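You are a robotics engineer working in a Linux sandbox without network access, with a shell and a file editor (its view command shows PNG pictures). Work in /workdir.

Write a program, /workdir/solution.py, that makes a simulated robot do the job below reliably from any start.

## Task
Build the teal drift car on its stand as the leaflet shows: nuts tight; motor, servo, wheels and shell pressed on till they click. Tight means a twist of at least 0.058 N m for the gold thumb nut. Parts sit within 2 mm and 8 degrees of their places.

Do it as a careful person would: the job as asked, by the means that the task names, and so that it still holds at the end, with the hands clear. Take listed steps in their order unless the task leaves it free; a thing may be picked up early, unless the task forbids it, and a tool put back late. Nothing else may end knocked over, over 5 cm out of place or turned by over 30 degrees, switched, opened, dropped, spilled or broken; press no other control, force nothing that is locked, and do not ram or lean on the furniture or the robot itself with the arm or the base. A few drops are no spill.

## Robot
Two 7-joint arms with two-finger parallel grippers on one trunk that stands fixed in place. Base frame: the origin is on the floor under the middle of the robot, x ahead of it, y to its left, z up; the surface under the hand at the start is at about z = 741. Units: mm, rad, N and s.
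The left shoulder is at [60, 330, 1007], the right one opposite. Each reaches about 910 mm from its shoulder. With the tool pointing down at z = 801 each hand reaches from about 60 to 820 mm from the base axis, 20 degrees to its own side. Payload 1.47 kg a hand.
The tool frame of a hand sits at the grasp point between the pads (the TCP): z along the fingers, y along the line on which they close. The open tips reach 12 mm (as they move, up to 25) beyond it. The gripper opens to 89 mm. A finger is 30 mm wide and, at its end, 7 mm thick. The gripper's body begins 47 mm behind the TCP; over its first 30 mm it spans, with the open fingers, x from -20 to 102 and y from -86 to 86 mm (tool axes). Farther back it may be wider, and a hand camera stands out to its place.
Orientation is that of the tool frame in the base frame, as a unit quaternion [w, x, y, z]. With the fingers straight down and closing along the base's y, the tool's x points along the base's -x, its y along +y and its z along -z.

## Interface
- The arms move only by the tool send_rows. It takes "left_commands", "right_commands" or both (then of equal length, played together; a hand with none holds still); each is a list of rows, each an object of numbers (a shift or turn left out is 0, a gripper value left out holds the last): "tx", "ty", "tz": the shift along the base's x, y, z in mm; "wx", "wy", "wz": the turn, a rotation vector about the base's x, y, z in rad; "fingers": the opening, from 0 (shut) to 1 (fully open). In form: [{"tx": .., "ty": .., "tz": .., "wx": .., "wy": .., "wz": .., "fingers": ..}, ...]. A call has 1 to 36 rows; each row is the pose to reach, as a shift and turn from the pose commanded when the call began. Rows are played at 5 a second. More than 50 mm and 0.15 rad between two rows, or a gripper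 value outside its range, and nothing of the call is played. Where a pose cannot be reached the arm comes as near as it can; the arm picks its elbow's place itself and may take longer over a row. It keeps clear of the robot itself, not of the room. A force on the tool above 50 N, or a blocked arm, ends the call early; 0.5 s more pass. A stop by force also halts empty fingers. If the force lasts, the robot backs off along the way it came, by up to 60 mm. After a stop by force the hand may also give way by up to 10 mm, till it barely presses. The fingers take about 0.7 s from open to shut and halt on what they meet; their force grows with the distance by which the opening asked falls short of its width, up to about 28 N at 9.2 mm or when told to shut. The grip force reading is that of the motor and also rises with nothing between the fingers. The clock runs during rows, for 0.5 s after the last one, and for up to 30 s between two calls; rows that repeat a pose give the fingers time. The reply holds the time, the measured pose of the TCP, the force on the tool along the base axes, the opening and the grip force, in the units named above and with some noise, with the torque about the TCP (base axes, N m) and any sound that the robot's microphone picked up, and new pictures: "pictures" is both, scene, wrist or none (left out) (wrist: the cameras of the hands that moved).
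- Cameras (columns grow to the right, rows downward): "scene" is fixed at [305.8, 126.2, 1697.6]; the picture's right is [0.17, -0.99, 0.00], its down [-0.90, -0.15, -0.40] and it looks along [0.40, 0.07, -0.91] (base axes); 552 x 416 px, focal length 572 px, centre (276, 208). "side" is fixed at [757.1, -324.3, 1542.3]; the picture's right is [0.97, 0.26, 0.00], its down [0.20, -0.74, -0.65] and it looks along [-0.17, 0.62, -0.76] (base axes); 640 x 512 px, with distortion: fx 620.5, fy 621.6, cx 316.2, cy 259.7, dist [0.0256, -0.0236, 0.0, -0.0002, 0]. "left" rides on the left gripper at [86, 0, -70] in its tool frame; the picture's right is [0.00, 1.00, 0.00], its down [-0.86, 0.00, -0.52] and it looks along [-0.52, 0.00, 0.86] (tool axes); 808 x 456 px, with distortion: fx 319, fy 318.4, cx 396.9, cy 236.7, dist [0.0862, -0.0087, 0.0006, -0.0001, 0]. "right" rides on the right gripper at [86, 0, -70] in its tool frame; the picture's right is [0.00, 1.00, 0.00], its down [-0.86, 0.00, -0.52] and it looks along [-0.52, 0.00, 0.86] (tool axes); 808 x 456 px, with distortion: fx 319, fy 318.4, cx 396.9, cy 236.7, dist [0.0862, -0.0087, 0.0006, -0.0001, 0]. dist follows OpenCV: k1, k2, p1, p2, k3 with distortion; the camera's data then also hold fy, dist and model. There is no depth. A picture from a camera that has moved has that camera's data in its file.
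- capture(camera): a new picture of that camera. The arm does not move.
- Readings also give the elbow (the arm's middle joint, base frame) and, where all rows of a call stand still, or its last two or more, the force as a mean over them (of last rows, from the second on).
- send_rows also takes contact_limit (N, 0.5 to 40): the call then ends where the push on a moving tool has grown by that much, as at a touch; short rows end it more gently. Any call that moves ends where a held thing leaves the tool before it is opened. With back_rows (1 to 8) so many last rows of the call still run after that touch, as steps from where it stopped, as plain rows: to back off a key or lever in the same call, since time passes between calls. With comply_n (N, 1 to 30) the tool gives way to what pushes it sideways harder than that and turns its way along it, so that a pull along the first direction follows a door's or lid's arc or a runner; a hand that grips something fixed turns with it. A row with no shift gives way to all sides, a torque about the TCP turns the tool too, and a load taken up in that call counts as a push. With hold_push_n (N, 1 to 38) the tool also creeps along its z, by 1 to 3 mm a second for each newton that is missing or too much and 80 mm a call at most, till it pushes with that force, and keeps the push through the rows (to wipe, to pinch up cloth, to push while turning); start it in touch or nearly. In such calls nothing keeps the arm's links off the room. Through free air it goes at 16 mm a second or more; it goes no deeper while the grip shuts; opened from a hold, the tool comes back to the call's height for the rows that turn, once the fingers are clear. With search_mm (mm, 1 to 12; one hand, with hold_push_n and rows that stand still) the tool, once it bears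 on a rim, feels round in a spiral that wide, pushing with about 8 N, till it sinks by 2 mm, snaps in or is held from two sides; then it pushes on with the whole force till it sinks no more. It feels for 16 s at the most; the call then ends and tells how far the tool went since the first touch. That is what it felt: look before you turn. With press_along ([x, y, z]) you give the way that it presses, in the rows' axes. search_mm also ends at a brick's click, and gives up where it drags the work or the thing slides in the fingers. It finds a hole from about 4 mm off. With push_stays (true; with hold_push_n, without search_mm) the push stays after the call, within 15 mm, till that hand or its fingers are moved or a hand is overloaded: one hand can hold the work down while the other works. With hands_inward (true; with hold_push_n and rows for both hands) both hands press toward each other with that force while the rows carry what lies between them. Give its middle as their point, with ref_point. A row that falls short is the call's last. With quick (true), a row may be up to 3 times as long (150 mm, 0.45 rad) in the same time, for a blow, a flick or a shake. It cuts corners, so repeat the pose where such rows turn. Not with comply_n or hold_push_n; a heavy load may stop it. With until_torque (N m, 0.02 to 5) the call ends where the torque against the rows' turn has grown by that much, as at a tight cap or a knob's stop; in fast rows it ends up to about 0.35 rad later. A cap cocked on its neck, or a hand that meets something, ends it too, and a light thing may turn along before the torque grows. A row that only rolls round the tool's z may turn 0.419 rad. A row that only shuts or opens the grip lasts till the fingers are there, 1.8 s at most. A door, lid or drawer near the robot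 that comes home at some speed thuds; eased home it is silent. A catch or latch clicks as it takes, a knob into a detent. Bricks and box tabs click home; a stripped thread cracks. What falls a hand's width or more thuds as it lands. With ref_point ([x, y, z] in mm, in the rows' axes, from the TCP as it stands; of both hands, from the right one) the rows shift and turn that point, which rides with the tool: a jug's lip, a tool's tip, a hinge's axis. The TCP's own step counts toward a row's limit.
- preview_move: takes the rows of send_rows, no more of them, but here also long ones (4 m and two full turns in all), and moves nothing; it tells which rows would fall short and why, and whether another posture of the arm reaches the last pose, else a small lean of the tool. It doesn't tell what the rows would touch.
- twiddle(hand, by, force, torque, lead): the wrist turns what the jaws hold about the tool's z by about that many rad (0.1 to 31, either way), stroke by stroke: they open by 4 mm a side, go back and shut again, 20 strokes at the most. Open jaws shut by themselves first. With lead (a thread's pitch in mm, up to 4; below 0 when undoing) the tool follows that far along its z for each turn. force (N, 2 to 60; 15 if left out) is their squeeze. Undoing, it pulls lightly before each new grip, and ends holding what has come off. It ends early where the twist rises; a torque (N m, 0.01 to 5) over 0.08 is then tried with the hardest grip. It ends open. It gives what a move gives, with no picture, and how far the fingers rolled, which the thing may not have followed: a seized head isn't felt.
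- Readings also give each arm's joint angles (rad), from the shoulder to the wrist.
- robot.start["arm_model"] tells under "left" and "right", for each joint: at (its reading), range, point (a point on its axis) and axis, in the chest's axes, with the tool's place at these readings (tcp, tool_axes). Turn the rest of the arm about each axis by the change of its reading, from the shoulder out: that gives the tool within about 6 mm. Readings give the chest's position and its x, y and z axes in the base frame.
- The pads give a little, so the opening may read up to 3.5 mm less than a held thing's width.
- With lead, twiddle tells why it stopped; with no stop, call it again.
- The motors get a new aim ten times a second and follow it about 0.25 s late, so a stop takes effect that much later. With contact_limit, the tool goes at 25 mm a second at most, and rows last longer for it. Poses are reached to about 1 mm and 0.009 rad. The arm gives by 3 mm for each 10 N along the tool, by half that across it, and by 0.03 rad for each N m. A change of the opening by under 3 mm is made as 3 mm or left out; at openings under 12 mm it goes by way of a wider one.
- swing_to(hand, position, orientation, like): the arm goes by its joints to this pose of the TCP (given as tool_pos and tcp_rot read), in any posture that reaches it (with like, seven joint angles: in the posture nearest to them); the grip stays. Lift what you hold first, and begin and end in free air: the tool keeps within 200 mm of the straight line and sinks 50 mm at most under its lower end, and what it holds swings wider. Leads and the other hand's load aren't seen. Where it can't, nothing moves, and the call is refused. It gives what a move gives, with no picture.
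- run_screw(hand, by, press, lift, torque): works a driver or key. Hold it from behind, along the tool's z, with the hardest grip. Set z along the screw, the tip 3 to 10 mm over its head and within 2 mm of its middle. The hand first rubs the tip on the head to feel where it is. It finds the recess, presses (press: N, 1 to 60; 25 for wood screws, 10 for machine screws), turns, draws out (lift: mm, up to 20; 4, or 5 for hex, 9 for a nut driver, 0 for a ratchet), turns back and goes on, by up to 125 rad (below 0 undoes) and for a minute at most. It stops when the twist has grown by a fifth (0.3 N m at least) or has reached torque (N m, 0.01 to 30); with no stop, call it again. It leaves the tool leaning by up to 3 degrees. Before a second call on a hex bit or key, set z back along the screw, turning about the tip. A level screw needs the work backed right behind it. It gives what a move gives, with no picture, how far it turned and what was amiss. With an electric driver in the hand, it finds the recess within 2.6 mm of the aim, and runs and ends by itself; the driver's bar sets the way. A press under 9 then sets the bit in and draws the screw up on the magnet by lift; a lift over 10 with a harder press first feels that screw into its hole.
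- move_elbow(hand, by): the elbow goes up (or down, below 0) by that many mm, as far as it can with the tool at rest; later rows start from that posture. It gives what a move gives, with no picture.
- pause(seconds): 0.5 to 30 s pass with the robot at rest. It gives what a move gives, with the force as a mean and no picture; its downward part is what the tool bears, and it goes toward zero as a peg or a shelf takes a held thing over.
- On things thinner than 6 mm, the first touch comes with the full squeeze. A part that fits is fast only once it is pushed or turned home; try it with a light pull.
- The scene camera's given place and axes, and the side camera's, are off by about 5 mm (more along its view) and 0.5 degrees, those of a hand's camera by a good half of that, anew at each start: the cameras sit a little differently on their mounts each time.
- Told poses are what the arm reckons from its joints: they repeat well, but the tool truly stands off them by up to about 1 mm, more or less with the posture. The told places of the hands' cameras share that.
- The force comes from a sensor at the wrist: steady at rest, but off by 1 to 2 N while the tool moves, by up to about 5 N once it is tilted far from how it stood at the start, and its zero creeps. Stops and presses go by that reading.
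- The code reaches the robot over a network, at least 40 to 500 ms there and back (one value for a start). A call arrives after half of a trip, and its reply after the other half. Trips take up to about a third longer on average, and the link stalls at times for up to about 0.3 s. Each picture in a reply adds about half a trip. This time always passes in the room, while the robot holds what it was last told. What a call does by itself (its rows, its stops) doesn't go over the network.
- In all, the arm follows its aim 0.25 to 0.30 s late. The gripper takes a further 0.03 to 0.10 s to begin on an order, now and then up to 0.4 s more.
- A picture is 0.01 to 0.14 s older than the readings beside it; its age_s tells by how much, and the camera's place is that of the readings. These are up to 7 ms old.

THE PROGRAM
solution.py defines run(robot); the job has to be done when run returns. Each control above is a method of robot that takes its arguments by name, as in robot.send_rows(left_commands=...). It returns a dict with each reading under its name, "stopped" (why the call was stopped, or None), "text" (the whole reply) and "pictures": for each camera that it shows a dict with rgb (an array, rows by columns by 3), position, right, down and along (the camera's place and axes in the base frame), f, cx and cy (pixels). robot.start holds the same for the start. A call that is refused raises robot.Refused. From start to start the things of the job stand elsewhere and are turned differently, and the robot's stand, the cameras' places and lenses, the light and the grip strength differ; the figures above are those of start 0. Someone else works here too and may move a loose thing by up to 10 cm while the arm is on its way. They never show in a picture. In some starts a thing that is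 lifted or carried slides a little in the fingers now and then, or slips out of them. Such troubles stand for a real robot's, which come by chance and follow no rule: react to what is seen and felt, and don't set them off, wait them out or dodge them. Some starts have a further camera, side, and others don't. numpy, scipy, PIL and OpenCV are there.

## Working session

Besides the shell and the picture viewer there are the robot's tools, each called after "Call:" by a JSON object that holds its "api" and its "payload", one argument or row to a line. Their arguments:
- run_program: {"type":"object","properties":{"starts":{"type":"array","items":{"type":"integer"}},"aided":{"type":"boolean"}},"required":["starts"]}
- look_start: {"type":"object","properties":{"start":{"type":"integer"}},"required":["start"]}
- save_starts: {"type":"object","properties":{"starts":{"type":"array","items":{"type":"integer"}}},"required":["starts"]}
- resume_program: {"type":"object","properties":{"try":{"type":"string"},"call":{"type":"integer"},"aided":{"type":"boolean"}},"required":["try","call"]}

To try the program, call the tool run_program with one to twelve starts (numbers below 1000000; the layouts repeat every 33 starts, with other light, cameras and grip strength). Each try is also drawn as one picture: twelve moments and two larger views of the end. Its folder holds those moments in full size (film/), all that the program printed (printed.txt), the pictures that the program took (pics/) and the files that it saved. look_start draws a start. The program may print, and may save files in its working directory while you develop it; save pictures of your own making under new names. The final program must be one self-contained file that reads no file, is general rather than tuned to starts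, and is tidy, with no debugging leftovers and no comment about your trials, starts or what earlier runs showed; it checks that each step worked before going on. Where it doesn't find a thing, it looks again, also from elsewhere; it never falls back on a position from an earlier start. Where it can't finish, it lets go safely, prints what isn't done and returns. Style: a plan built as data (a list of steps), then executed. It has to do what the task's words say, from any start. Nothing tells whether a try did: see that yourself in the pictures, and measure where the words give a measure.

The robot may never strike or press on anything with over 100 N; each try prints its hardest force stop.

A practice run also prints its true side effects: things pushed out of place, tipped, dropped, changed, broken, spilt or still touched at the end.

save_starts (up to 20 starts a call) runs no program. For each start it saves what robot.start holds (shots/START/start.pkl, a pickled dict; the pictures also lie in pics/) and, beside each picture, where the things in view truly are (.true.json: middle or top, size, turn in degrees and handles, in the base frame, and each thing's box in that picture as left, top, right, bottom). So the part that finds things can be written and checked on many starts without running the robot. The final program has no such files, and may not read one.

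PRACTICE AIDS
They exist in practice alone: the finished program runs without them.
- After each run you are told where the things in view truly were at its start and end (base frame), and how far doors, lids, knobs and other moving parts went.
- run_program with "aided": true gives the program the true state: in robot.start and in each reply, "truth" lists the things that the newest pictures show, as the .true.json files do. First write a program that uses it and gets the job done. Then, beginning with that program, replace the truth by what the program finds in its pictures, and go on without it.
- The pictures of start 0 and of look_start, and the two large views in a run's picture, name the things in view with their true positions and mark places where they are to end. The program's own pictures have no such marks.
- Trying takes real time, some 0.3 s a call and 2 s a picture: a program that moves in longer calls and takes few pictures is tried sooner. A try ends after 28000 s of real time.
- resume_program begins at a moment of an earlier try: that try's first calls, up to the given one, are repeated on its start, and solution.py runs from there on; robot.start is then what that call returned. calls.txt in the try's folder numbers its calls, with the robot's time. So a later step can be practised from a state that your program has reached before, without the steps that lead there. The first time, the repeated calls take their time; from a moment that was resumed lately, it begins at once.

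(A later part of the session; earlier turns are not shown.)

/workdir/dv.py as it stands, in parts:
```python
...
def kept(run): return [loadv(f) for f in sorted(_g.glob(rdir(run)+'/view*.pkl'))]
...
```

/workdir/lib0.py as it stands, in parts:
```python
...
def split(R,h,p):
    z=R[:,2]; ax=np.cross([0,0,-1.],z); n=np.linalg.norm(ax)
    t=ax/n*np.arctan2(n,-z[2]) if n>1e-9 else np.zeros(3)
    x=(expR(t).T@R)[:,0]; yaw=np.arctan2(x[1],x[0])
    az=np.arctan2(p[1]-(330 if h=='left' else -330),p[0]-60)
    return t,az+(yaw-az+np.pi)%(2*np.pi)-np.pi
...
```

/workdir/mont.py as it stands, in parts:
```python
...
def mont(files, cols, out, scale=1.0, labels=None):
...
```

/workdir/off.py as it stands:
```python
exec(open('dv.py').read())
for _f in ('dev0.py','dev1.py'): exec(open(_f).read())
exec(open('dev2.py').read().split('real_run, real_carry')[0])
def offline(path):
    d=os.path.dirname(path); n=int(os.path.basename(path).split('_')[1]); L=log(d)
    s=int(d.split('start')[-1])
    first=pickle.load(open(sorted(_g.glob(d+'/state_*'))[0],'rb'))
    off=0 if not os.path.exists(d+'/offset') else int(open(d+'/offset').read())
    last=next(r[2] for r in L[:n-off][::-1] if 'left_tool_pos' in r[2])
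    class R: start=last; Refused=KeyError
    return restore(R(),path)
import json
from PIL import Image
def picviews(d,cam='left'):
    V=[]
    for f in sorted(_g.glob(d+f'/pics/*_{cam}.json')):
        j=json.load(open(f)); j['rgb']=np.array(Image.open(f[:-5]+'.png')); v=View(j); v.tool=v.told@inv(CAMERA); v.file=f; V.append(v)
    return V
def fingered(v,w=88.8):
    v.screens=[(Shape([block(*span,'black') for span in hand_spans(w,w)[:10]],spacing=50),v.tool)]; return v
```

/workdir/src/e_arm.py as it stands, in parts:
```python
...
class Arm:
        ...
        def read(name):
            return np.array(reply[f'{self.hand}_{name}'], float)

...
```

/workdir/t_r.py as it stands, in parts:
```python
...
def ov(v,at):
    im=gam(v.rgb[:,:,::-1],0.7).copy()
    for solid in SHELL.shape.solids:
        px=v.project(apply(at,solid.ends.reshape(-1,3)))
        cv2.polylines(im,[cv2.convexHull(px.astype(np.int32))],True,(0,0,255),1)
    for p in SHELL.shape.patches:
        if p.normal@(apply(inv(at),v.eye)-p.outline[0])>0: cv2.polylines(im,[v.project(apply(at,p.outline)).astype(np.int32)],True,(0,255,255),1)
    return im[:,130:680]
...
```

Call:
{"api": "resume_program", "payload": {
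  "try": "032_start190",
  "call": 526,
  "aided": true
}}

```text
start 190: the program ran to its end; ended at 1491 s after 125 calls; force stops 0; side effects: none; picture: runs/039_start190/film.png
truly, at the start (base frame, mm): green speed controller middle [682.0, 163.0, 747.0], turned 33.0 degrees; yellow battery middle [763.0, 296.0, 747.0], turned 60.0 degrees; pink foam bumper middle [749.0, 394.0, 747.0], turned -48.0 degrees; red top deck middle [827.0, 169.0, 754.0], turned -72.0 degrees; orange kit motor middle [634.0, 301.0, 750.0], turned -102.0 degrees; blue steering servo middle [624.0, 232.0, 749.0], turned 100.0 degrees; gold thumb nut middle [653.0, 29.0, 748.0], turned 26.0 degrees; gold thumb nut middle [680.0, 279.0, 748.0], turned 70.0 degrees; white-spoked kit wheel middle [595.0, 367.0, 758.0], turned -2.0 degrees; white-spoked kit wheel middle [639.0, 365.0, 758.0], turned -2.0 degrees; white-spoked kit wheel middle [668.0, 91.0, 758.0], turned 179.0 degrees; white-spoked kit wheel middle [712.0, 91.0, 758.0], turned 179.0 degrees; teal body shell middle [780.0, -45.0, 764.0], turned -20.0 degrees; green start lamp middle [590.0, -240.0, 755.0], turned -81.0 degrees
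truly, at the end (base frame, mm): green speed controller middle [719.0, 225.0, 804.0], turned 91.0 degrees; yellow battery middle [700.0, 225.0, 804.0], turned -89.0 degrees; pink foam bumper middle [638.0, 224.0, 804.0], turned -89.0 degrees; red top deck middle [710.0, 226.0, 812.0], turned -89.0 degrees; orange kit motor middle [768.0, 224.0, 807.0], turned -89.0 degrees; blue steering servo middle [674.0, 225.0, 806.0], turned -89.0 degrees; gold thumb nut middle [733.0, 225.0, 819.0], turned 131.0 degrees; white-spoked kit wheel middle [659.0, 251.0, 806.0], turned -179.0 degrees; white-spoked kit wheel middle [750.0, 252.0, 806.0], turned -179.0 degrees; white-spoked kit wheel middle [751.0, 199.0, 806.0], turned -179.0 degrees; white-spoked kit wheel middle [660.0, 198.0, 806.0], turned -179.0 degrees; teal body shell middle [704.0, 225.0, 823.0], turned -90.0 degrees; wheel rack middle [618.0, 366.0, 746.0], turned -92.0 degrees; blue gantry beam middle [602.0, -475.0, 755.0], turned -90.0 degrees; kit chassis middle [706.0, 225.0, 810.0], turned -89.0 degrees
press the shell on: the shell lay on its side
done
```

```bash
cd /workdir; cat runs/039_start190/notes.txt | cut -c1-260
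```

```text
[538 1186s]    suspect 0.16 [418.14 -15.92 758.33]
[546 1211s]   examined shell [418.14 -15.92 758.33] [375.3  -37.19 779.53] [-115.7   -30.32    9.91] 0.60
[546 1211s] stock shell(369,-21,770 TIPPED) MISSING []
[546 1211s]   shell [375.3  -37.19 779.53] [-115.7   -30.32    9.91] [368.54 -21.12 769.73] [ 0.1  -0.87 -0.49]
[546 1211s]   TRUE [{'name': 'teal body shell', 'centre': [366.0, -23.0, 768.0], 'size': [62.0, 156.0, 44.0], 'yaw': 117.0, 'tilt': 118, 'foot_top_z': [729.0, 807.0]}]
[546 1211s] == press the shell on
[546 1211s]  shove left [376.33 -48.3  816.61] [176.44  35.62   0.  ] [353.06   7.   816.61] 0.00
[551 1254s]   shoved [352.79   7.14 817.03] [ 0.3 -0.1  0.3] None
[552 1256s] TROUBLE the shell lay on its side
[566 1279s]    suspect 0.39 [397.62  15.26 758.33]
[574 1302s]   examined shell [397.62  15.26 758.33] [348.02  -0.14 780.33] [173.87  46.59   0.  ] 0.50
[574 1302s] stock shell(348,-0,760 TIPPED) MISSING []
[574 1302s]   shell [348.02  -0.14 780.33] [173.87  46.59   0.  ] [348.02  -0.14 760.33] [ 0.  0. -1.]
[574 1302s]   TRUE [{'name': 'teal body shell', 'centre': [353.0, -1.0, 760.0], 'size': [62.0, 156.0, 44.0], 'yaw': 118.0, 'tilt': 174, 'foot_top_z': [730.0, 791.0]}]
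[574 1302s]  relocating to [415.97 -12.3  801.3 ] [ -69.21  -18.55 -135.57] 17.68 None
[574 1302s]  take shell left at [348.02  -0.14 760.33] cost 9.2 axis 1 off 5 depth 14.0 tilt 60 open +12
[578 1342s]   shows 0.11
[578 1342s]   options [np.float64(0.11)]
[578 1342s]   afresh 0.22 0.11 52.21 0.10
[578 1342s]   hover [0. 0. 0. 0. 0. 0.]
[580 1345s]   near [0. 0. 0. 0. 0. 0.] 0.00
[580 1345s]   shows 0.14
[581 1347s]   down [-0.43 -0.24 -0.13 -0.14 -0.03 -0.3 ] [-0.3  0.3  0.2] None
[594 1364s]   held [-0.  0. -0.] [-0.  0. -0.] 0.61 55.10
[596 1369s]   laid [ 1.85 -0.39  0.81  0.1  -0.37  0.17] [-0.1  0.   0.3] None
[620 1409s]   examined shell [409.7  -11.49 760.33] [411.34 -14.5  741.02] [  -0.74   -0.16 -154.91] 0.78
[620 1409s] stock shell(412,-14,761) MISSING []
[620 1409s]   shell [411.34 -14.5  741.02] [  -0.74   -0.16 -154.91] [411.51 -14.42 761.01] [ 0.01 -0.    1.  ]
[620 1409s]   TRUE [{'name': 'teal body shell', 'centre': [411.0, -15.0, 762.0], 'size': [62.0, 156.0, 44.0], 'yaw': 115.0, 'tilt': 0, 'foot_top_z': [740.0, 784.0]}]
[620 1409s]  take shell left at [411.51 -14.42 761.01] cost 0.1 axis 1 off -0 depth 10.0 tilt 1 open +12
[623 1445s]   shows 0.68
[623 1445s]   options [np.float64(0.68)]
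[623 1445s]   afresh 0.68 0.68 0.81 0.01
[623 1445s]   hover [ 0.12 -0.17 -0.29 -0.04 -0.44  0.07]
[625 1449s]   near [-0.08  0.1  -0.04 -0.    0.02 -0.16] 0.59
[625 1449s]   shows 0.57
[626 1451s]   down [-0.19 -0.27 -0.27 -0.22 -0.21 -0.25] [ 0.1 -0.2  0.1] None
[636 1465s]   held [-0.26 -0.18  0.76] [-0.15  1.16  0.09] 0.47 55.40
[636 1465s]   car [ 0.27  0.27 -0.01  0.   -0.    0.39] 0.50
[638 1468s]   held [-0.38 -0.04 -0.07] [0.   1.07 0.16] 0.55 61.20
[638 1468s]   car [ 0.47 -0.09 -0.02  0.    0.01 -0.05] 0.57
[641 1474s]   felt [-0.4  -0.61  0.39] [0.1 0.  3.7] []
[642 1476s]   push 8 [-0.3  -0.91  0.19] [-0.8  0.3  8.3] [ 0.01 -0.12  0.02] []
[643 1477s]   push 12 [-0.4  -0.71  0.09] [ 0.9 -0.7 10.9] [ 0.08 -0.19  0.  ] []
[644 1479s]    HEARD snap
[644 1479s]   push 16 [-0.4  -0.31 -1.01] [ 0.   0.4 14.7] [ 0.   -0.3  -0.17] ['snap']
[645 1481s]   eased [-0.2  -0.41 -0.81] [-1.   0.4  3. ] ['snap']
[646 1482s]   eased [-0.6  -0.11 -0.91] [-0.3  0.7 -1. ] ['snap']
[649 1485s]   car [0. 0. 0. 0. 0. 0.] 0.00
[649 1485s]   inspect [-0.4  -0.42 -0.24] 0.45 0.50 0.95 0.61
[651 1490s] END cpu 201.06 wall 388.72 MB 311
```

View /workdir/runs/039_start190/film.png

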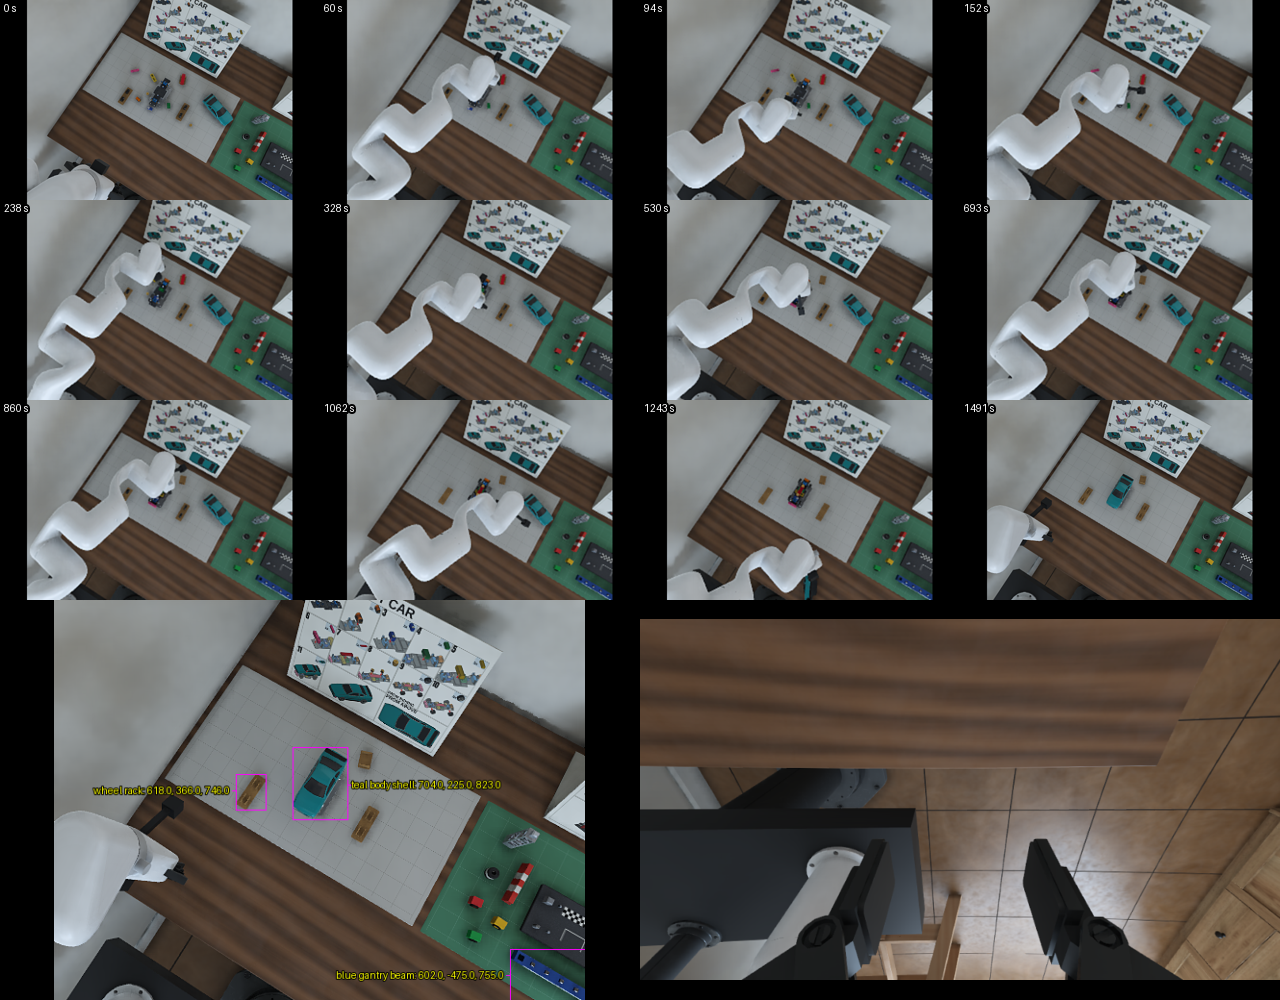

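```bash
cd /workdir && cat src/g_find.py; cat t_r.py; ls runs/039_start190/view*.pkl | wc -l
```

```text
# ---------------------------------------------------------------- finding things

LEAST_EVIDENCE, GOOD_EVIDENCE, SURE_EVIDENCE = 0.2, 0.35, 0.42
MIRRORING = {'gold'}
TELLING = 5  # how much more a small piece of another colour counts: it tells which way round a part lies


def sampled(image, pixels):
    pixels = pixels.astype(np.float32)
    return cv2.remap(image, pixels[..., 0], pixels[..., 1], cv2.INTER_LINEAR)


def find_car(views, around, reach, step):
    """The chassis as a dark cross with two blue blocks on it, within reach of a place."""
    def grid(xs, ys, z):
        return [(x, y, z) for x in xs for y in ys]

    blocks = grid((-50, -41, 42, 50), (-6, 0, 6), 14.9)
    plate = grid((-68, -58, -32, -8, 12, 34, 62), (-10, 10), FLOOR) + grid((-8, 12), (-19, 19), FLOOR)
    beside = grid((-80, 80), (-10, 10), 0) + grid((-62, 66), (-25, 25), 0)
    places = np.array(grid(*[np.arange(-reach, reach, step)] * 2, 0)) + around
    scores = sum(sign * sampled(view.match(colour), view.project(places[:, None] + points)).mean(1) for view in views
                 for sign, colour, points in ((2, 'azure', blocks), (1, 'black', plate), (-1, 'black', beside)))
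    return fit_edges(views, CHASSIS.shape, pose(places[scores.argmax()]), (3, 3, 1, 0.5, 0.5, 3))


def fill(image, pixels, value):
    cv2.fillConvexPoly(image, cv2.convexHull(np.round(16 * pixels).astype(np.int32)), value, shift=4)


def outlines(view, shape, frame):
    """Each solid of a shape with its corners in the picture, the farthest first."""
    corners = apply(frame, shape.corners)
    stops = np.cumsum([solid.ends.size // 3 for solid in shape.solids])[:-1]
    parts = zip(shape.solids, np.split(corners, stops), np.split(view.project(corners), stops))
    return sorted(parts, key=lambda part: -np.linalg.norm(part[1].mean(0) - view.eye))


class Search:
    """Looks for one kind of part by its colours. What known things cover above that level, or in the same colour,
    counts for nothing."""

    def __init__(self, kind, views, screens, level):
        self.kind, self.views, self.screens, self.open = kind, views, screens, {}
        colours = {solid.colour for solid in kind.shape.solids} | {patch.within for patch in kind.shape.patches}
        self.labels = {colour: 2 + k for k, colour in enumerate(sorted(colours & {*PAINTS, 'black'}))}
        for view in views:
            self.open[view] = np.ones(view.size[::-1], np.float32)
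            for screen in view.screens + screens:
                for solid, corners, pixels in outlines(view, *screen):
                    if corners[:, 2].max() > level or solid.colour == kind.colour:
                        fill(self.open[view], pixels, 0)

    def evidence(self, view, frame, reach=0):
        """For each shift of up to `reach` px: the pixels for the part less those against it, and how many show."""
        parts = outlines(view, self.kind.shape, frame)
        pixels = np.vstack([part[2] for part in parts])
        low, high = np.floor(pixels.min(0)).astype(int) - 4, np.ceil(pixels.max(0)).astype(int) + 5
        labels = np.zeros((high - low)[::-1], np.uint8)
        for solid, _, pixels in parts:
            fill(labels, pixels - low, self.labels.get(solid.colour, 1))
        for patch in self.kind.shape.patches:
            if patch.normal @ (apply(inv(frame), view.eye) - patch.outline[0]) > 0:
                fill(labels, view.project(apply(frame, patch.outline)) - low, self.labels.get(patch.within, 1))
        rim = (cv2.dilate(labels, np.ones((7, 7))) > 0) & (labels == 0)

        def crop(image):
            return cv2.warpAffine(image, np.c_[np.eye(2), reach - low], tuple(high - low + 2 * reach), flags=0)

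        def summed(values, mask):
            return cv2.matchTemplate(shown * values, mask.astype(np.float32), cv2.TM_CCORR)

        shown = crop(self.open[view])
        total = 0
        for colour, label in self.labels.items():
            match = crop(view.match(colour))
            weight = 1 if colour in (self.kind.colour, 'black') else TELLING
            total += weight * summed(match if colour in MIRRORING else 1.5 * match - 0.5, labels == label)
        return total - summed(crop(view.match(self.kind.colour)), rim), summed(1, labels > 1)

    def score(self, frame):
        """The evidence of all views in square mm, and as a share of what should show."""
        middle, sums = apply(frame, self.kind.middle), np.zeros(2)
        for view in self.views:
            if (abs(view.project(middle) / view.size - 0.5) < 0.52).all():
                sums += np.ravel(self.evidence(view, frame)) / view.scale(middle) ** 2
        return sums[0], sums[0] / (sums[1] + 0.15 * self.kind.area)

    def blobs(self, level):
        """Patches of the part's colour, the largest first: their view and their middle on that level."""
        found = []
        for view in self.views:
            mask = cv2.morphologyEx((view.match(self.kind.colour) * self.open[view] > 0.5).astype(np.uint8),
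                                    cv2.MORPH_OPEN, np.ones((2, 2)))
            _, _, stats, centres = cv2.connectedComponentsWithStats(cv2.morphologyEx(mask, cv2.MORPH_CLOSE, np.ones((4, 4))))
            places = view.on_level(centres, level)
            shares = stats[:, 4] / view.scale(places) ** 2 / self.kind.area
            found += [(share, view, place) for share, place in zip(shares[1:], places[1:]) if min(0.2, 300 / self.kind.area) < share < 3]
        return [blob[1:] for blob in sorted(found, key=lambda blob: -min(blob[0], 1 / blob[0]))]

    def guesses(self, view, frames, count=4):
        """The likeliest of these poses in one view, each moved on its level to where it fits best."""
        found = []
        for frame in frames:
            middle = apply(frame, self.kind.middle)
            reach = int(0.35 * self.kind.size * view.scale(middle))
            _, best, _, at = cv2.minMaxLoc(self.evidence(view, frame, reach)[0])
            found.append((best, shifted(frame, view.on_level(view.project(middle) + at - reach, middle[2])[0] - middle)))
        return self.unlike([frame for _, frame in sorted(found, key=lambda guess: -guess[0])], count)

    def placed(self, place, turns, reach, views, floor):
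        """The part in each of these turns, moved within reach of a place to where it fits the views best; best first."""
        offsets = np.array(list(itertools.product(np.linspace(-reach, reach, 17), repeat=3)))
        shifts = [np.round(view.project(place + offsets) - view.project(place)).astype(int) for view in views]
        found = []
        for turn in turns:
            frame = pose(place - turn @ self.kind.middle, turn)
            total = -100 * np.maximum(floor - 1 - apply(frame, self.kind.shape.corners)[:, 2].min() - offsets[:, 2], 0)
            for view, shift in zip(views, shifts):
                far = abs(shift).max()
                total += self.evidence(view, frame, far)[0][shift[:, 1] + far, shift[:, 0] + far] / view.scale(place) ** 2
            found.append((total.max(), shifted(frame, offsets[total.argmax()])))
        return [frame for _, frame in sorted(found, key=lambda guess: -guess[0])]

    def unlike(self, frames, count):
        """The first of these poses that are turned differently from one another."""
        chosen = []
        for frame in frames:
            if len(chosen) < count and all(self.kind.apart(frame, other)[1] > 0.6 for other in chosen):
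                chosen.append(frame)
        return chosen


def settle(room, kind, views, frame, screens, far, lying=True):
    """Refines the pose of a thing on the table, up to about `far` mm; over the mat's edge it may lie aslant."""
    middle = apply(frame, kind.middle)
    level = lying and not -kind.size / 2 < room.mat_margin(middle) < 3
    spread = freedoms(frame, (far, far, 0.2, 0.3, 0.3, 3 * far) if level else (far, far, 1, 4, 4, 3 * far))
    reach = far * max(view.scale(middle) for view in views if view.shows(middle)[0] or view is views[-1])
    return fit_edges(views, kind.shape, frame, spread, screens, np.geomspace(max(reach, 2.5), 1.5, 4))[0]


def evidence(kind, views, frame, screens=()):
    """The share of a part's colours that shows where it would be in that pose."""
    return Search(kind, views, list(screens), apply(frame, kind.middle)[2]).score(frame)[1]


def spokes_side(views, frame, screens):
    """Above zero where the white spokes of a wheel are on the side that its z points to; the other face is dark."""
    rings, total = np.vstack([circle(0 * Z, radius, 2, 24) for radius in (2, 4, 6, 8)]), 0
    for view in views:
        facing = unit(apply(inv(frame), view.eye))[2]
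        points = apply(frame, np.c_[rings, np.full(len(rings), 4.25 * np.sign(facing))])
        if abs(facing) > 0.2 and view.shows(points, screens).all():
            total += facing * np.clip(sampled(view.hsv()[2], view.project(points)[None]).mean() - 0.31, -0.12, 0.12)
    return total


def pattern_side(kind, views, frame, screens):
    """The same for the fins or the print on top of a part whose bottom is plain."""
    half, total = np.ptp(kind.shape.corners, axis=0) / 2, 0
    x, y = np.meshgrid(np.arange(-0.75 * half[0], 0.75 * half[0], 0.3), np.linspace(-0.5, 0.5, 5) * half[1])
    for view, side in itertools.product(views, (1, -1)):
        face = np.stack([x, y, 0 * x + half[2] * (1 + side)], -1)
        facing, points = side * unit(apply(inv(frame), view.eye) - face.mean((0, 1)))[2], apply(frame, face)
        shown = view.shows(points.reshape(-1, 3), screens).reshape(x.shape)
        if facing > 0.25 and shown.mean() > 0.4:
            values = sampled(view.hsv()[2], view.project(points))
            contrast = abs(values - cv2.blur(values, (11, 1)))[shown].mean() / values[shown].mean()
            total += side * facing * np.clip(np.log(contrast / 0.022 + 1e-6), -1, 1)
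    return total


def find_in_rack(room, rack, views):
    """The wheels that stand in a rack."""
    screens = room.screens(rack)
    frames = [rack.frame @ pose((x, 0, 16.45), X * np.pi / 2) for x in both(22.1)]
    frames = [frame for frame in frames if evidence(WHEEL, views, frame, screens) > LEAST_EVIDENCE]
    sides = np.array([spokes_side(views, frame, screens) for frame in frames])
    return [Thing(WHEEL, frame @ (UPRIGHT if side + 0.3 * sides.sum() > 0 else OVER), list(views), rack)
            for frame, side in zip(frames, sides)]


def find_lying(room, kind, views, count):
    """Up to that many things of a kind that lie on the table the right way up, the surest first."""
    if count <= 0:
        return []
    screens, rests = room.screens(), [rest for rest in kind.rests if rest[2, 2] > 0.9 or rest is kind.rests[0]]
    level = room.level + kind.middle[2] - kind.shape.corners[:, 2].min() + max(rest[2, 3] for rest in rests)
    search, found = Search(kind, views, screens, level), []

    def known(place, things):
        return any(np.linalg.norm((place - thing.middle)[:2]) < 0.5 * kind.size for thing in things)

    for view, place in search.blobs(level):
        if not room.holds(place) or known(place, [thing for share, thing in found if share > GOOD_EVIDENCE]):
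            continue
        place[2] = room.surface(place)
        options = []
        for rest in rests:
            yaws = np.arange(0, 360 / kind.spins if abs(rest[2, 2]) > 0.9 else 360, 15) * DEG
            options += search.guesses(view, [laid(kind, rest, place, yaw) for yaw in yaws], 2)
        scored = sorted(((*search.score(frame), frame) for frame in options), key=lambda option: -option[0])
        if scored[0][1] > LEAST_EVIDENCE / 2:
            options = [settle(room, kind, views, frame, screens, 2.5) for _, _, frame in scored[:3]]
            frame = max(options, key=lambda frame: search.score(frame)[0] * (1 + 0.05 * (frame[2, 2] > 0.9)))
            found.append((search.score(frame)[1], Thing(kind, frame, list(views))))
    chosen = []
    for share, thing in sorted(found, key=lambda pair: -pair[0]):
        if share > GOOD_EVIDENCE and not known(thing.middle, chosen):
            chosen.append(thing)
    return chosen[:count]


def orientations(kind, step):
    """Turns, that many degrees apart, over all the ways in which a part can lie and that differ in outline."""
    tilts = np.arange(0, 181 if kind.spins == 1 or kind is NUT else 91, step) * DEG
    return [rot(Z * yaw) @ rot(X * tilt) @ rot(Z * spin * DEG) for tilt in tilts
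            for yaw in np.linspace(0, 2 * np.pi, max(round(360 / step * np.sin(tilt)), 1), endpoint=False)
            for spin in np.arange(0, 360 / kind.spins, step)]


def suspects(room, kind, views):
    """Places on the table or on the car where a lost part may lie, the likeliest first."""
    found, chosen = [], []
    for level in (room.level + 8, room.car[2, 3] + 8, room.car[2, 3] + 20):
        search, tried = Search(kind, views, room.screens(), level), []
        for _, place in search.blobs(level):
            there = room.holds(place) if level < room.car[2, 3] else (abs(place - room.car[:3, 3]) < (85, 40, 99)).all()
            seen = [view for view in views if view.shows(place)[0]]
            if there and len(tried) < 12 and all(np.linalg.norm(place - other) > 12 for other in tried):
                tried.append(place)
                frame = search.placed(place, orientations(kind, 45), 8, seen, room.surface(place))[0]
                found.append((search.score(frame)[1], apply(frame, kind.middle)))
    for share, place in sorted(found, key=lambda pair: -pair[0]):
        if share > LEAST_EVIDENCE / 2 and all(np.linalg.norm(place - other) > kind.size for other in chosen):
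            chosen.append(place)
            note('   suspect', share, place)  # DEV
    return chosen


def find_fallen(room, kind, views, place):
    """The part that lies in any way near a place, from close views all round, and the evidence for it."""
    screens = room.screens()
    search, options = Search(kind, views, screens, place[2] + 3), []
    nearby = [rot(0.2 * np.array(way)) for way in itertools.product((0, -1, 1), (0, -1, 1), (0, -1, 1)[:1 + 2 * (kind.spins < 3)])]
    for frame in search.unlike(search.placed(place, orientations(kind, 30), max(12, 0.3 * kind.size), views, room.level - 2), 5):
        frame = search.placed(apply(frame, kind.middle), [frame[:3, :3] @ turn for turn in nearby], 4, views, room.level - 2)[0]
        for start in [frame] + [kind.turned_over(frame)] * (kind is NUT):
            frame, edges = fit_edges(views, kind.shape, start, (1.5, 1.5, 1.5, 8, 8, 8), screens, (4, 3, 2, 1.5))
            options.append((search.score(frame)[0] * (1 + 0.3 * edges), frame))
    frame = max(options, key=lambda option: option[0])[1]
    if (spokes_side(views, frame, screens) if kind is WHEEL else
            pattern_side(kind, views, frame, screens) if kind in (CONTROLLER, BATTERY) else 0) < 0:
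        frame = fit_edges(views, kind.shape, kind.turned_over(frame), (1, 1, 1, 4, 4, 4), screens, (3, 2, 1.5))[0]
    thing = Thing(kind, frame, list(views))
    flat = laid_flat(room, thing)
    distance, angle = kind.apart(frame, flat)
    if distance < 3 and angle < 12 * DEG:
        flat = settle(room, kind, views, flat, screens, 1.5)
        thing.frame = flat if search.score(flat)[0] > 0.93 * search.score(frame)[0] else frame
    return thing, search.score(thing.frame)[1]
exec(open('off.py').read())
def ov(v,at):
    im=gam(v.rgb[:,:,::-1],0.7).copy()
    for solid in SHELL.shape.solids:
        px=v.project(apply(at,solid.ends.reshape(-1,3)))
        cv2.polylines(im,[cv2.convexHull(px.astype(np.int32))],True,(0,0,255),1)
    for p in SHELL.shape.patches:
        if p.normal@(apply(inv(at),v.eye)-p.outline[0])>0: cv2.polylines(im,[v.project(apply(at,p.outline)).astype(np.int32)],True,(0,255,255),1)
    return im[:,130:680]
if __name__=='__main__':
    job,_=offline('/workdir/runs/032_start190/state_0489_step12.pkl'); room=job.room; room.things.remove(room.loose(SHELL)[0])
    K=kept('/workdir/runs/032_start190')
    V=[fingered(v) for v in K if v.tag=='round'][:4]
    S=[fingered(v) for v in K if v.tag=='survey']; print([v.file[-7:-4] for v in S][:30])
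    t0=time.time(); th,sh=find_fallen(room,SHELL,V,V[0].place); print(V[0].place,fmt(th.frame),th.middle,th.frame[2,:3],sh,time.time()-t0)
    mont([ov(v,th.frame) for v in V],4,'v/m.png')
38
```

```bash
cd /workdir && cat src/b_view.py; sed -n 1,188p src/d_kit.py | grep -n -i -B2 -A28 "def shell\|^SHELL" | head -80; cat dv.py
```

```text
# ---------------------------------------------------------------- pictures

PAINTS = {  # hue in degrees and how far it may stray, the least saturation, the least brightness beside the mat's
    'red': (354, 9, 0.55, 0.12), 'orange': (24.5, 7, 0.72, 0.2), 'gold': (39, 7, 0.42, 0.2), 'tan': (31, 5, 0.35, 0.2),
    'yellow': (50, 7, 0.55, 0.15), 'green': (146, 18, 0.4, 0.1), 'teal': (187, 11, 0.4, 0.1),
    'azure': (209, 7, 0.6, 0.2), 'blue': (226, 10, 0.45, 0.15), 'pink': (333, 11, 0.35, 0.15)}


class View:
    """A picture with its camera; `mount` corrects the told camera pose."""

    def __init__(self, picture, mount=np.eye(4)):
        axes = np.array([picture['right'], picture['down'], picture['along']], float).T
        self.told = pose(picture['position'], orthonormal(axes))
        self.frame = self.told @ mount
        self.rgb = np.asarray(picture['rgb'])[:, :, :3]
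        self.focal = np.array([picture['f'], picture.get('fy') or picture['f']], float)
        self.centre = np.array([picture['cx'], picture['cy']], float)
        self.dist = np.zeros(5) if picture.get('dist') is None else np.array(picture['dist'], float)
        self.size = np.array(self.rgb.shape[1::-1])
        self.screens = []

    @property
    def eye(self):
        return self.frame[:3, 3]

    def project(self, points, frame=None):
        frame = self.frame if frame is None else frame
        local = (np.asarray(points, float) - frame[:3, 3]) @ frame[:3, :3]
        flat = np.clip(local[..., :2] / np.maximum(local[..., 2:], 1e-3), -1.8, 1.8)
        x, y = flat[..., 0], flat[..., 1]
        k1, k2, p1, p2, k3 = self.dist
        r2 = x * x + y * y
        gain = 1 + r2 * (k1 + r2 * (k2 + r2 * k3))
        bent = np.stack([x * gain + 2 * p1 * x * y + p2 * (r2 + 2 * x * x),
                         y * gain + p1 * (r2 + 2 * y * y) + 2 * p2 * x * y], -1)
        return bent * self.focal + self.centre

    def on_level(self, pixels, z):
        """Where the rays through these pixels meet a level plane."""
        lens = np.array([[self.focal[0], 0, self.centre[0]], [0, self.focal[1], self.centre[1]], [0, 0, 1]])
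        flat = cv2.undistortPointsIter(np.asarray(pixels, float).reshape(-1, 1, 2), lens, self.dist,
                                       None, None, (3, 30, 1e-8)).reshape(-1, 2)
        rays = np.c_[flat, np.ones(len(flat))] @ self.frame[:3, :3].T
        return self.eye + rays * ((z - self.eye[2]) / np.minimum(rays[:, 2], -1e-3))[:, None]

    def scale(self, points):
        """Pixels for each mm at these points."""
        return self.focal[0] / np.maximum((points - self.eye) @ self.frame[:3, 2], 1)

    def shows(self, points, screens=()):
        """Which of the points are in the picture and not behind one of these screens or of its own."""
        points = np.atleast_2d(points)
        pixels = self.project(points)
        shown = ((pixels > 4) & (pixels < self.size - 5)).all(-1)
        for shape, frame in [*self.screens, *screens]:
            index = np.flatnonzero(shown)
            back = inv(frame)
            shown[index] = ~shape.hides(apply(back, points[index]), apply(back, self.eye))
        return shown

    @lru_cache(12)
    def smooth(self):
        return cv2.GaussianBlur(self.rgb.astype(np.float32), (0, 0), 0.6)

    @lru_cache(4)
    def hsv(self):
        """Hue, saturation and brightness, taken against the grey of the mat."""
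        pixels = self.smooth()[::4, ::4].reshape(-1, 3)
        top = pixels.max(1)
        grey = pixels[(np.ptp(pixels, axis=1) <= 0.3 * top) & (top >= np.median(top))]
        white = np.median(grey, axis=0) if len(grey) else np.full(3, 150, np.float32)
        return cv2.split(cv2.cvtColor(self.smooth() / white, cv2.COLOR_RGB2HSV))

    @lru_cache(36)
    def match(self, colour):
        """How well each pixel has that colour, from 0 to 1."""
        hue, saturation, value = self.hsv()
        if colour == 'black':
            tests = [(0.6 - value) / 0.2, (0.14 - saturation * value) / 0.05]
        elif colour in PAINTS:
            middle, stray, vivid, bright = PAINTS[colour]
            tests = [2 - abs((hue - middle + 180) % 360 - 180) / (0.7 * stray),
                     0.5 + (saturation - vivid) / 0.2, 2 * value / bright - 1]
        else:
            tests = [(value - 0.2) / 0.2, (0.45 - saturation) / 0.2]
        return np.clip(np.minimum.reduce(tests), 0, 1)


def profiles(image, pixels, normals, offsets, along=(-1.5, 0, 1.5)):
    """The image sampled across an edge at each pixel, averaged along the edge."""
    tangents = normals[:, ::-1] * [1, -1]
    total = 0
    for side in along:
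        at = (pixels + side * tangents)[:, None] + offsets[..., None] * normals[:, None]
        at = at.astype(np.float32)
        total = total + cv2.remap(image, at[..., 0], at[..., 1], cv2.INTER_CUBIC, borderMode=cv2.BORDER_REPLICATE)
    return total / len(along)


def find_edges(view, shape, frame, index, outline, reach):
    """Looks up to `reach` px across these edge samples: the pixels found, their normals and their weights.

    On the outline of a painted solid, an edge counts by how much of that paint ends at it.
    """
    points = apply(frame, shape.points[index])
    pixels = view.project(points)
    run = view.project(points + 0.1 * shape.tangents[index] @ frame[:3, :3].T) - pixels
    normals = unit(run)[:, ::-1] * [-1, 1]
    normals *= np.where(((view.project(apply(frame, shape.insides[index])) - pixels) * normals).sum(1) > 0, -1, 1)[:, None]
    offsets = np.arange(-np.ceil(reach) - 1.5, np.ceil(reach) + 1.6, 0.5)
    colours = profiles(view.smooth(), pixels, normals, offsets)
    change = np.linalg.norm(colours[:, 2:] - colours[:, :-2], axis=2)
    middle, level, offsets = change[:, 1:-1], cv2.blur(colours.max(2), (5, 1))[:, 2:-2], offsets[2:-2]
    strength = middle / np.sqrt(level + 15)
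    worth = ((middle >= change[:, :-2]) & (middle > change[:, 2:])).astype(float)
    for colour in set(shape.colours[index]) & set(PAINTS):
        rows = np.flatnonzero(outline & (shape.colours[index] == colour))
        if len(rows):
            inside, outside = (profiles(view.match(colour), pixels[rows], normals[rows], offsets + side)
                               for side in (-1.8, 1.8))
            worth[rows] *= np.clip(0.1 + 1.5 * (inside - outside), 0.1, 1)
    best = (np.sqrt(strength) * worth * np.exp(-0.5 * (offsets / (0.7 * reach)) ** 2)).argmax(1)
    rows = np.arange(len(points))
    before, peak, after = (change[rows, best + k] for k in range(3))
    found = offsets[best] + 0.25 * (before - after) / np.minimum(before - 2 * peak + after, -1e-6)
    weights = np.clip(strength[rows, best] - 0.25, 0, 1) * worth[rows, best] * (abs(found) <= reach)
    weights *= np.linalg.norm(run, axis=1) > 0.025 * view.scale(points)
    return pixels + np.clip(found, -reach, reach)[:, None] * normals, normals, weights


def jacobian(residuals, size):
    here = residuals(np.zeros(size))
    return here, np.array([(residuals(1e-3 * e) - here) * 1e3 for e in np.eye(size)]).T


def freedoms(axes, spread):
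    """A spread given in some frame as rows for `fit_edges`; `axes` is the part's pose in that frame."""
    return np.diag(spread) @ np.kron(np.eye(2), axes[:3, :3])


def fit_edges(views, shape, start, spread, screens=(), reaches=(5, 3, 2, 1.5), prior=None):
    """Refines a pose on the edges in the views.

    `spread` says how far the pose may be from `prior`, in the units of `nudged`; a row of it for each
    freedom that has its own direction. Returns the pose and the share of the outline that was found.
    """
    frame, prior = start, start if prior is None else prior
    rows = np.diag(spread) if np.ndim(spread) == 1 else spread
    stiffness = np.linalg.inv(rows.T @ rows + 1e-8 * np.eye(6))
    samples = []
    for view in views:
        index, outline = shape.seen_edges(apply(inv(frame), view.eye))
        shown = view.shows(apply(frame, shape.points[index]), screens)
        if shown.sum() > 8:
            samples.append((view, index[shown], outline[shown]))
    if not samples:
        return start, 0.0
    outline = np.concatenate([sample[2] for sample in samples])
    for reach in reaches:
        found = [find_edges(view, shape, frame, *sample, reach) for view, *sample in samples]
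        weights = np.concatenate([f[2] for f in found])

        def residuals(step):
            moved = nudged(frame, step)
            return np.concatenate([((view.project(apply(moved, shape.points[index])) - pixels) * normals).sum(1)
                                   for (view, index, _), (pixels, normals, _) in zip(samples, found)])

        errors, slopes = jacobian(residuals, 6)
        off, step = step_between(prior, frame), np.zeros(6)
        for tolerance in np.geomspace(reach, max(0.25 * reach, 0.4), 6):
            trust = weights * np.where(outline, 1, 0.3) / (1 + ((errors + slopes @ step) / tolerance) ** 2) ** 2
            weighted = slopes.T * trust / 0.8 ** 2
            step = -np.linalg.solve(weighted @ slopes + stiffness, weighted @ errors + stiffness @ off)
        frame, errors = nudged(frame, step), errors + slopes @ step
    return frame, float(np.mean(((weights > 0.12) & (abs(errors) < 0.9))[outline]))

91-
92-
93:def shell_shape():
94-    def section(x, low, foot, top, high):
95-        return [(x, -foot, low), (x, foot, low), (x, top, high), (x, -top, high)]
96-
97-    body = [(-76, 1, 25, 23, 14), (-62, 0, 28, 26, 22), (-31, 0, 29, 28, 27.5), (58, 0, 29, 27, 30), (76, 4, 27, 26, 30)]
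98-    cabin = [(-30, 27, 27, 26, 27.5), (-2, 27, 28, 20, 40), (35, 27, 28, 20.5, 39.5), (56, 27, 27, 25, 30.4)]
99-    solids = [Solid(np.array([section(*a), section(*b)], float), 'teal')
100-              for run in (body, cabin) for a, b in zip(run, run[1:])]
101-    patches = [pane((-27.7, 26.2, 28.6), (-15, 23, 35), (-2.2, 20.2, 40.8), (-32.4, 0, 30.2), (-3.9, 0, 42.2)),
102-               pane((35.1, 20.9, 40.3), (45.6, 23.4, 36), (56.1, 25.8, 31.1), (35.9, 0, 41.7), (57.2, 0, 32.7)),
103-               Patch(slab(5, 27.2, 3.1, [32.5], 'black').ends[0] + 71.2 * X, Z, 'black')]
104-    patches = [patch.at(pose(-1.2 * Z)) for patch in patches]
105-    arch = 15.5 * np.array([(np.cos(angle), 0, np.sin(angle)) for angle in np.linspace(-0.3, np.pi + 0.3, 9)])
106-    for s in (-1, 1):
107-        patches += [Patch(arch + (x + 2.1, s * 29, AXLE_Z - 4), s * Y) for x in AXLES]
108-        patches += [Patch(np.array([(-22, 27, 27.5), (0, 21.5, 37.5), (30, 22, 37), (42, 27, 28.5)]) * (1, s, 1), unit(s * Y + 0.6 * Z))]
109-    patches.append(Patch(slab(73, 27.5, 8, [1], 'black').ends[0], -Z, within='black'))
110-    return Shape([], patches, solids, 1.5)
111-
112-
113-def chassis_solids():
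114-    solids = [block(both(72.4), both(14.9), (0, FLOOR), 'black')]
115-    for x, half_x, half_y in ((-32.07, 6, 12), (-5.6, 7.9, 22), (12.9, 8, 13.5), (62.47, 8, 12.5)):
116-        for s in (-1, 1):
117-            solids += [block((x + s * half_x, x + s * (half_x + 1.1)), both(half_y + 1.1), (FLOOR, 5.3), 'black'),
118-                       block((x - half_x, x + half_x), (s * half_y, s * (half_y + 1.1)), (FLOOR, 5.3), 'black')]
119-    solids += [block(xs, both(8.9), (FLOOR, 14.9), 'azure') for xs in ((-52.05, -38.6), (39.4, 52.4))]
120-    solids += [rod((x, 0, 0), 2.7, (14.9, 24.6), 'black') for x in POSTS]
121-    for x in STUDS:
--
174-             [(both(12.5), both(6), both(4.5)), (both(6), both(12.5), both(4.5)), (both(10), both(10), both(4.5))],
175-             [flat_grip(0, both(12.5), both(2.5), both(4))], 24, (SIDES[0], UPRIGHT, OVER))
176:SHELL = Kind('shell', 'teal', shell_shape(), [(both(78), both(30), (0, 32)), ((-25, 55), both(25), (32, 43))],
177-             [flat_grip(1, both(29.5), (8, 26), both(16), (4, 7, 10, 13), (0, -4, 4, -8, 8, -12, 12)),
178-              flat_grip(1, both(29), (12, 28), (48, 72), (10, 14), (0, -6, 6))], rests=(UPRIGHT, OVER, *SIDES))
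179-RACK = Kind('rack', 'tan',
180-            Shape([slab(43.85, 14.9, 3, (0, 3.6), 'tan')]
181-                  + [block(x + np.array(xs), ys, (3.6, 8.6), 'tan') for x in both(22.1) for s in (-1, 1)
182-                     for xs, ys in ((both(11.4), (s * 5, s * 7.9)), ((s * 8.8, s * 11.4), both(5)))], spacing=1.5),
183-            [(both(44), both(15), (0, 4)), (both(33.5), both(8), (4, 9))], spins=2)
184-REST = Kind('rest', 'tan',
185-            Shape([slab(21.4, 14.9, 2, (0, 3.3), 'tan')]
186-                  + [block((s * 15, s * 18.6), both(12.9), (3.3, 11.05), 'tan') for s in (-1, 1)]),
187-            [(both(21.4), both(14.9), (0, 3.3))] + [((s * 15, s * 18.6), both(12.9), (3.3, 11.05)) for s in (-1, 1)],
188-            spins=2)
exec(open('L.py').read())
KINDS={k.name:k for k in list(globals().values()) if isinstance(k,Kind)}
def rdir(run): return _g.glob(f'/workdir/runs/{run:03d}_*')[0] if isinstance(run,int) else run
def loadv(f):
    d=pickle.load(open(f,'rb')); v=View.__new__(View); v.__dict__.update(d); v.size=np.array(v.rgb.shape[1::-1]); v.cache={}; v.screens=[]; v.file=f; return v
def kept(run): return [loadv(f) for f in sorted(_g.glob(rdir(run)+'/view*.pkl'))]
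def over(v,items,sc=3,pad=14,g=0.7,around=None,dots=True):
    L=[]
    for sh,T in items:
        idx,o=sh.seen_edges(apply(inv(T),v.eye)); P=apply(T,sh.points[idx]); m=v.shows(P); L.append((v.project(P)[m],o[m]))
    px=L[0][0] if around is None else v.project(around)
    if len(px)==0: return np.zeros((10,10,3),np.uint8)
    lo=np.maximum(px.min(0)-pad,0).astype(int); hi=np.minimum(px.max(0)+pad,v.size).astype(int)
    im=cv2.resize(gam(v.rgb[lo[1]:hi[1],lo[0]:hi[0],::-1],g),None,fx=sc,fy=sc,interpolation=cv2.INTER_CUBIC)
    for k,(px,oo) in enumerate(L if dots else []):
        for p,o in zip(px,oo): cv2.circle(im,tuple((((p-lo+.5)*sc-.5)*16).astype(int)),10,((0,255,0) if o else (0,255,255)) if k==0 else (255,0,255),-1,cv2.LINE_AA,4)
    return im
def sheet(V,cols=4,sc=3,pad=14,out='v/m.png',car=False,dots=True):
    mont([over(v,[(KINDS[v.kind].shape,v.at)]+([(CHASSIS.shape,v.car)] if car and hasattr(v,'car') else []),sc,pad,dots=dots) for v in V],cols,out,labels=[v.file[-7:-4]+' '+v.tag for v in V])
def log(run): return pickle.load(open(rdir(run)+'/log.pkl','rb'))
```

```bash
cd /workdir && python - <<'EOF'
import sys; __name__='x'
exec(open('t_r.py').read())
K=kept('/workdir/runs/039_start190')
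V=[v for v in K if v.tag in('hover','near','held')][:4]
print([v.tag for v in V])
mont([ov(v,v.at) for v in V],2,'v/m.png')
EOF
```

```text
Traceback (most recent call last):
  File "<stdin>", line 2, in <module>
  File "<string>", line 1, in <module>
  File "<string>", line 1, in <module>
  File "<string>", line 1, in <module>
  File "<string>", line 2, in <module>
  File "/workdir/src/f_plan.py", line 14, in <module>
    @dataclass(eq=False)
     ~~~~~~~~~^^^^^^^^^^
AttributeError: 'NoneType' object has no attribute '__dict__'. Did you mean: '__dir__'?
```

View /workdir/v/m.png

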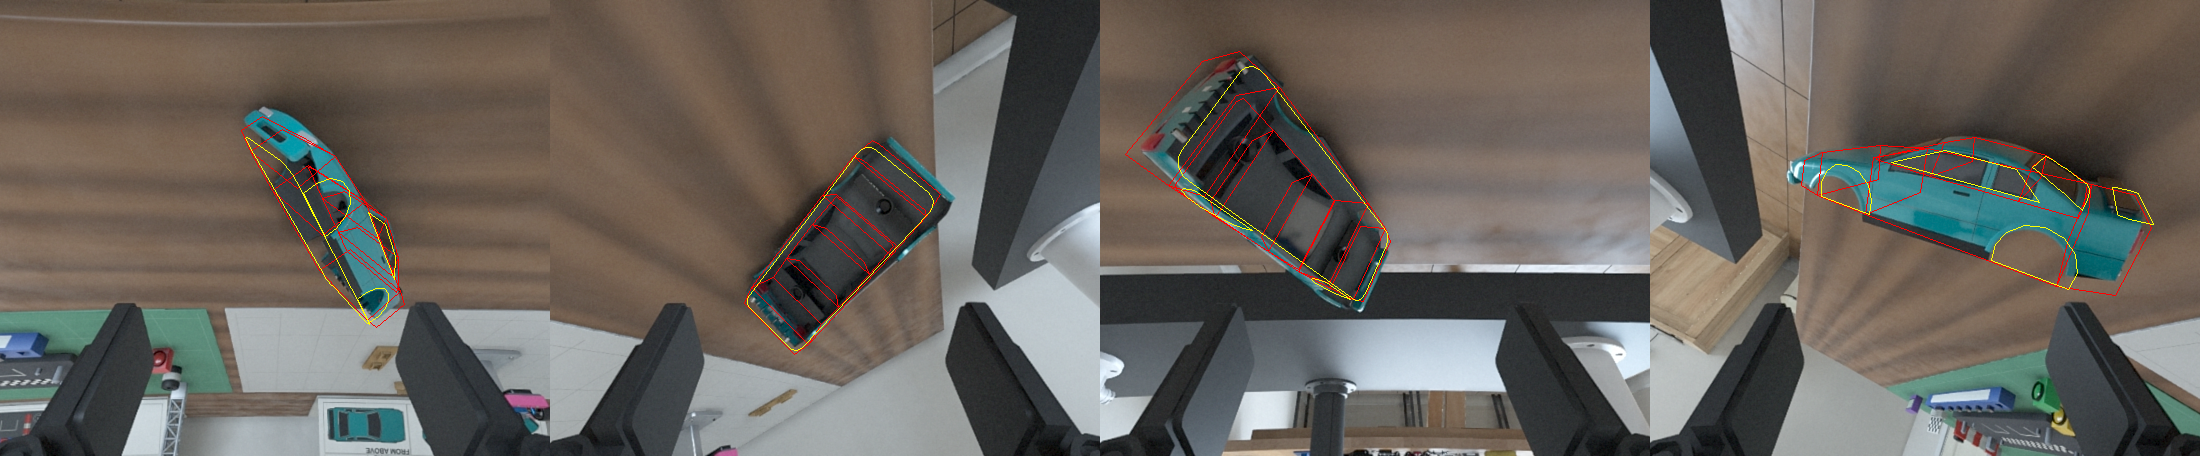

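```bash
cd /workdir && python - <<'EOF'
exec(open('t_r.py').read().split("if __name__")[0])
K=kept('/workdir/runs/039_start190')
V=[v for v in K if v.tag in('hover','near','held')][:3]
print([v.tag for v in V])
mont([ov(v,v.at) for v in V],3,'v/m.png')
EOF
```

```text
['hover', 'near', 'held']
```

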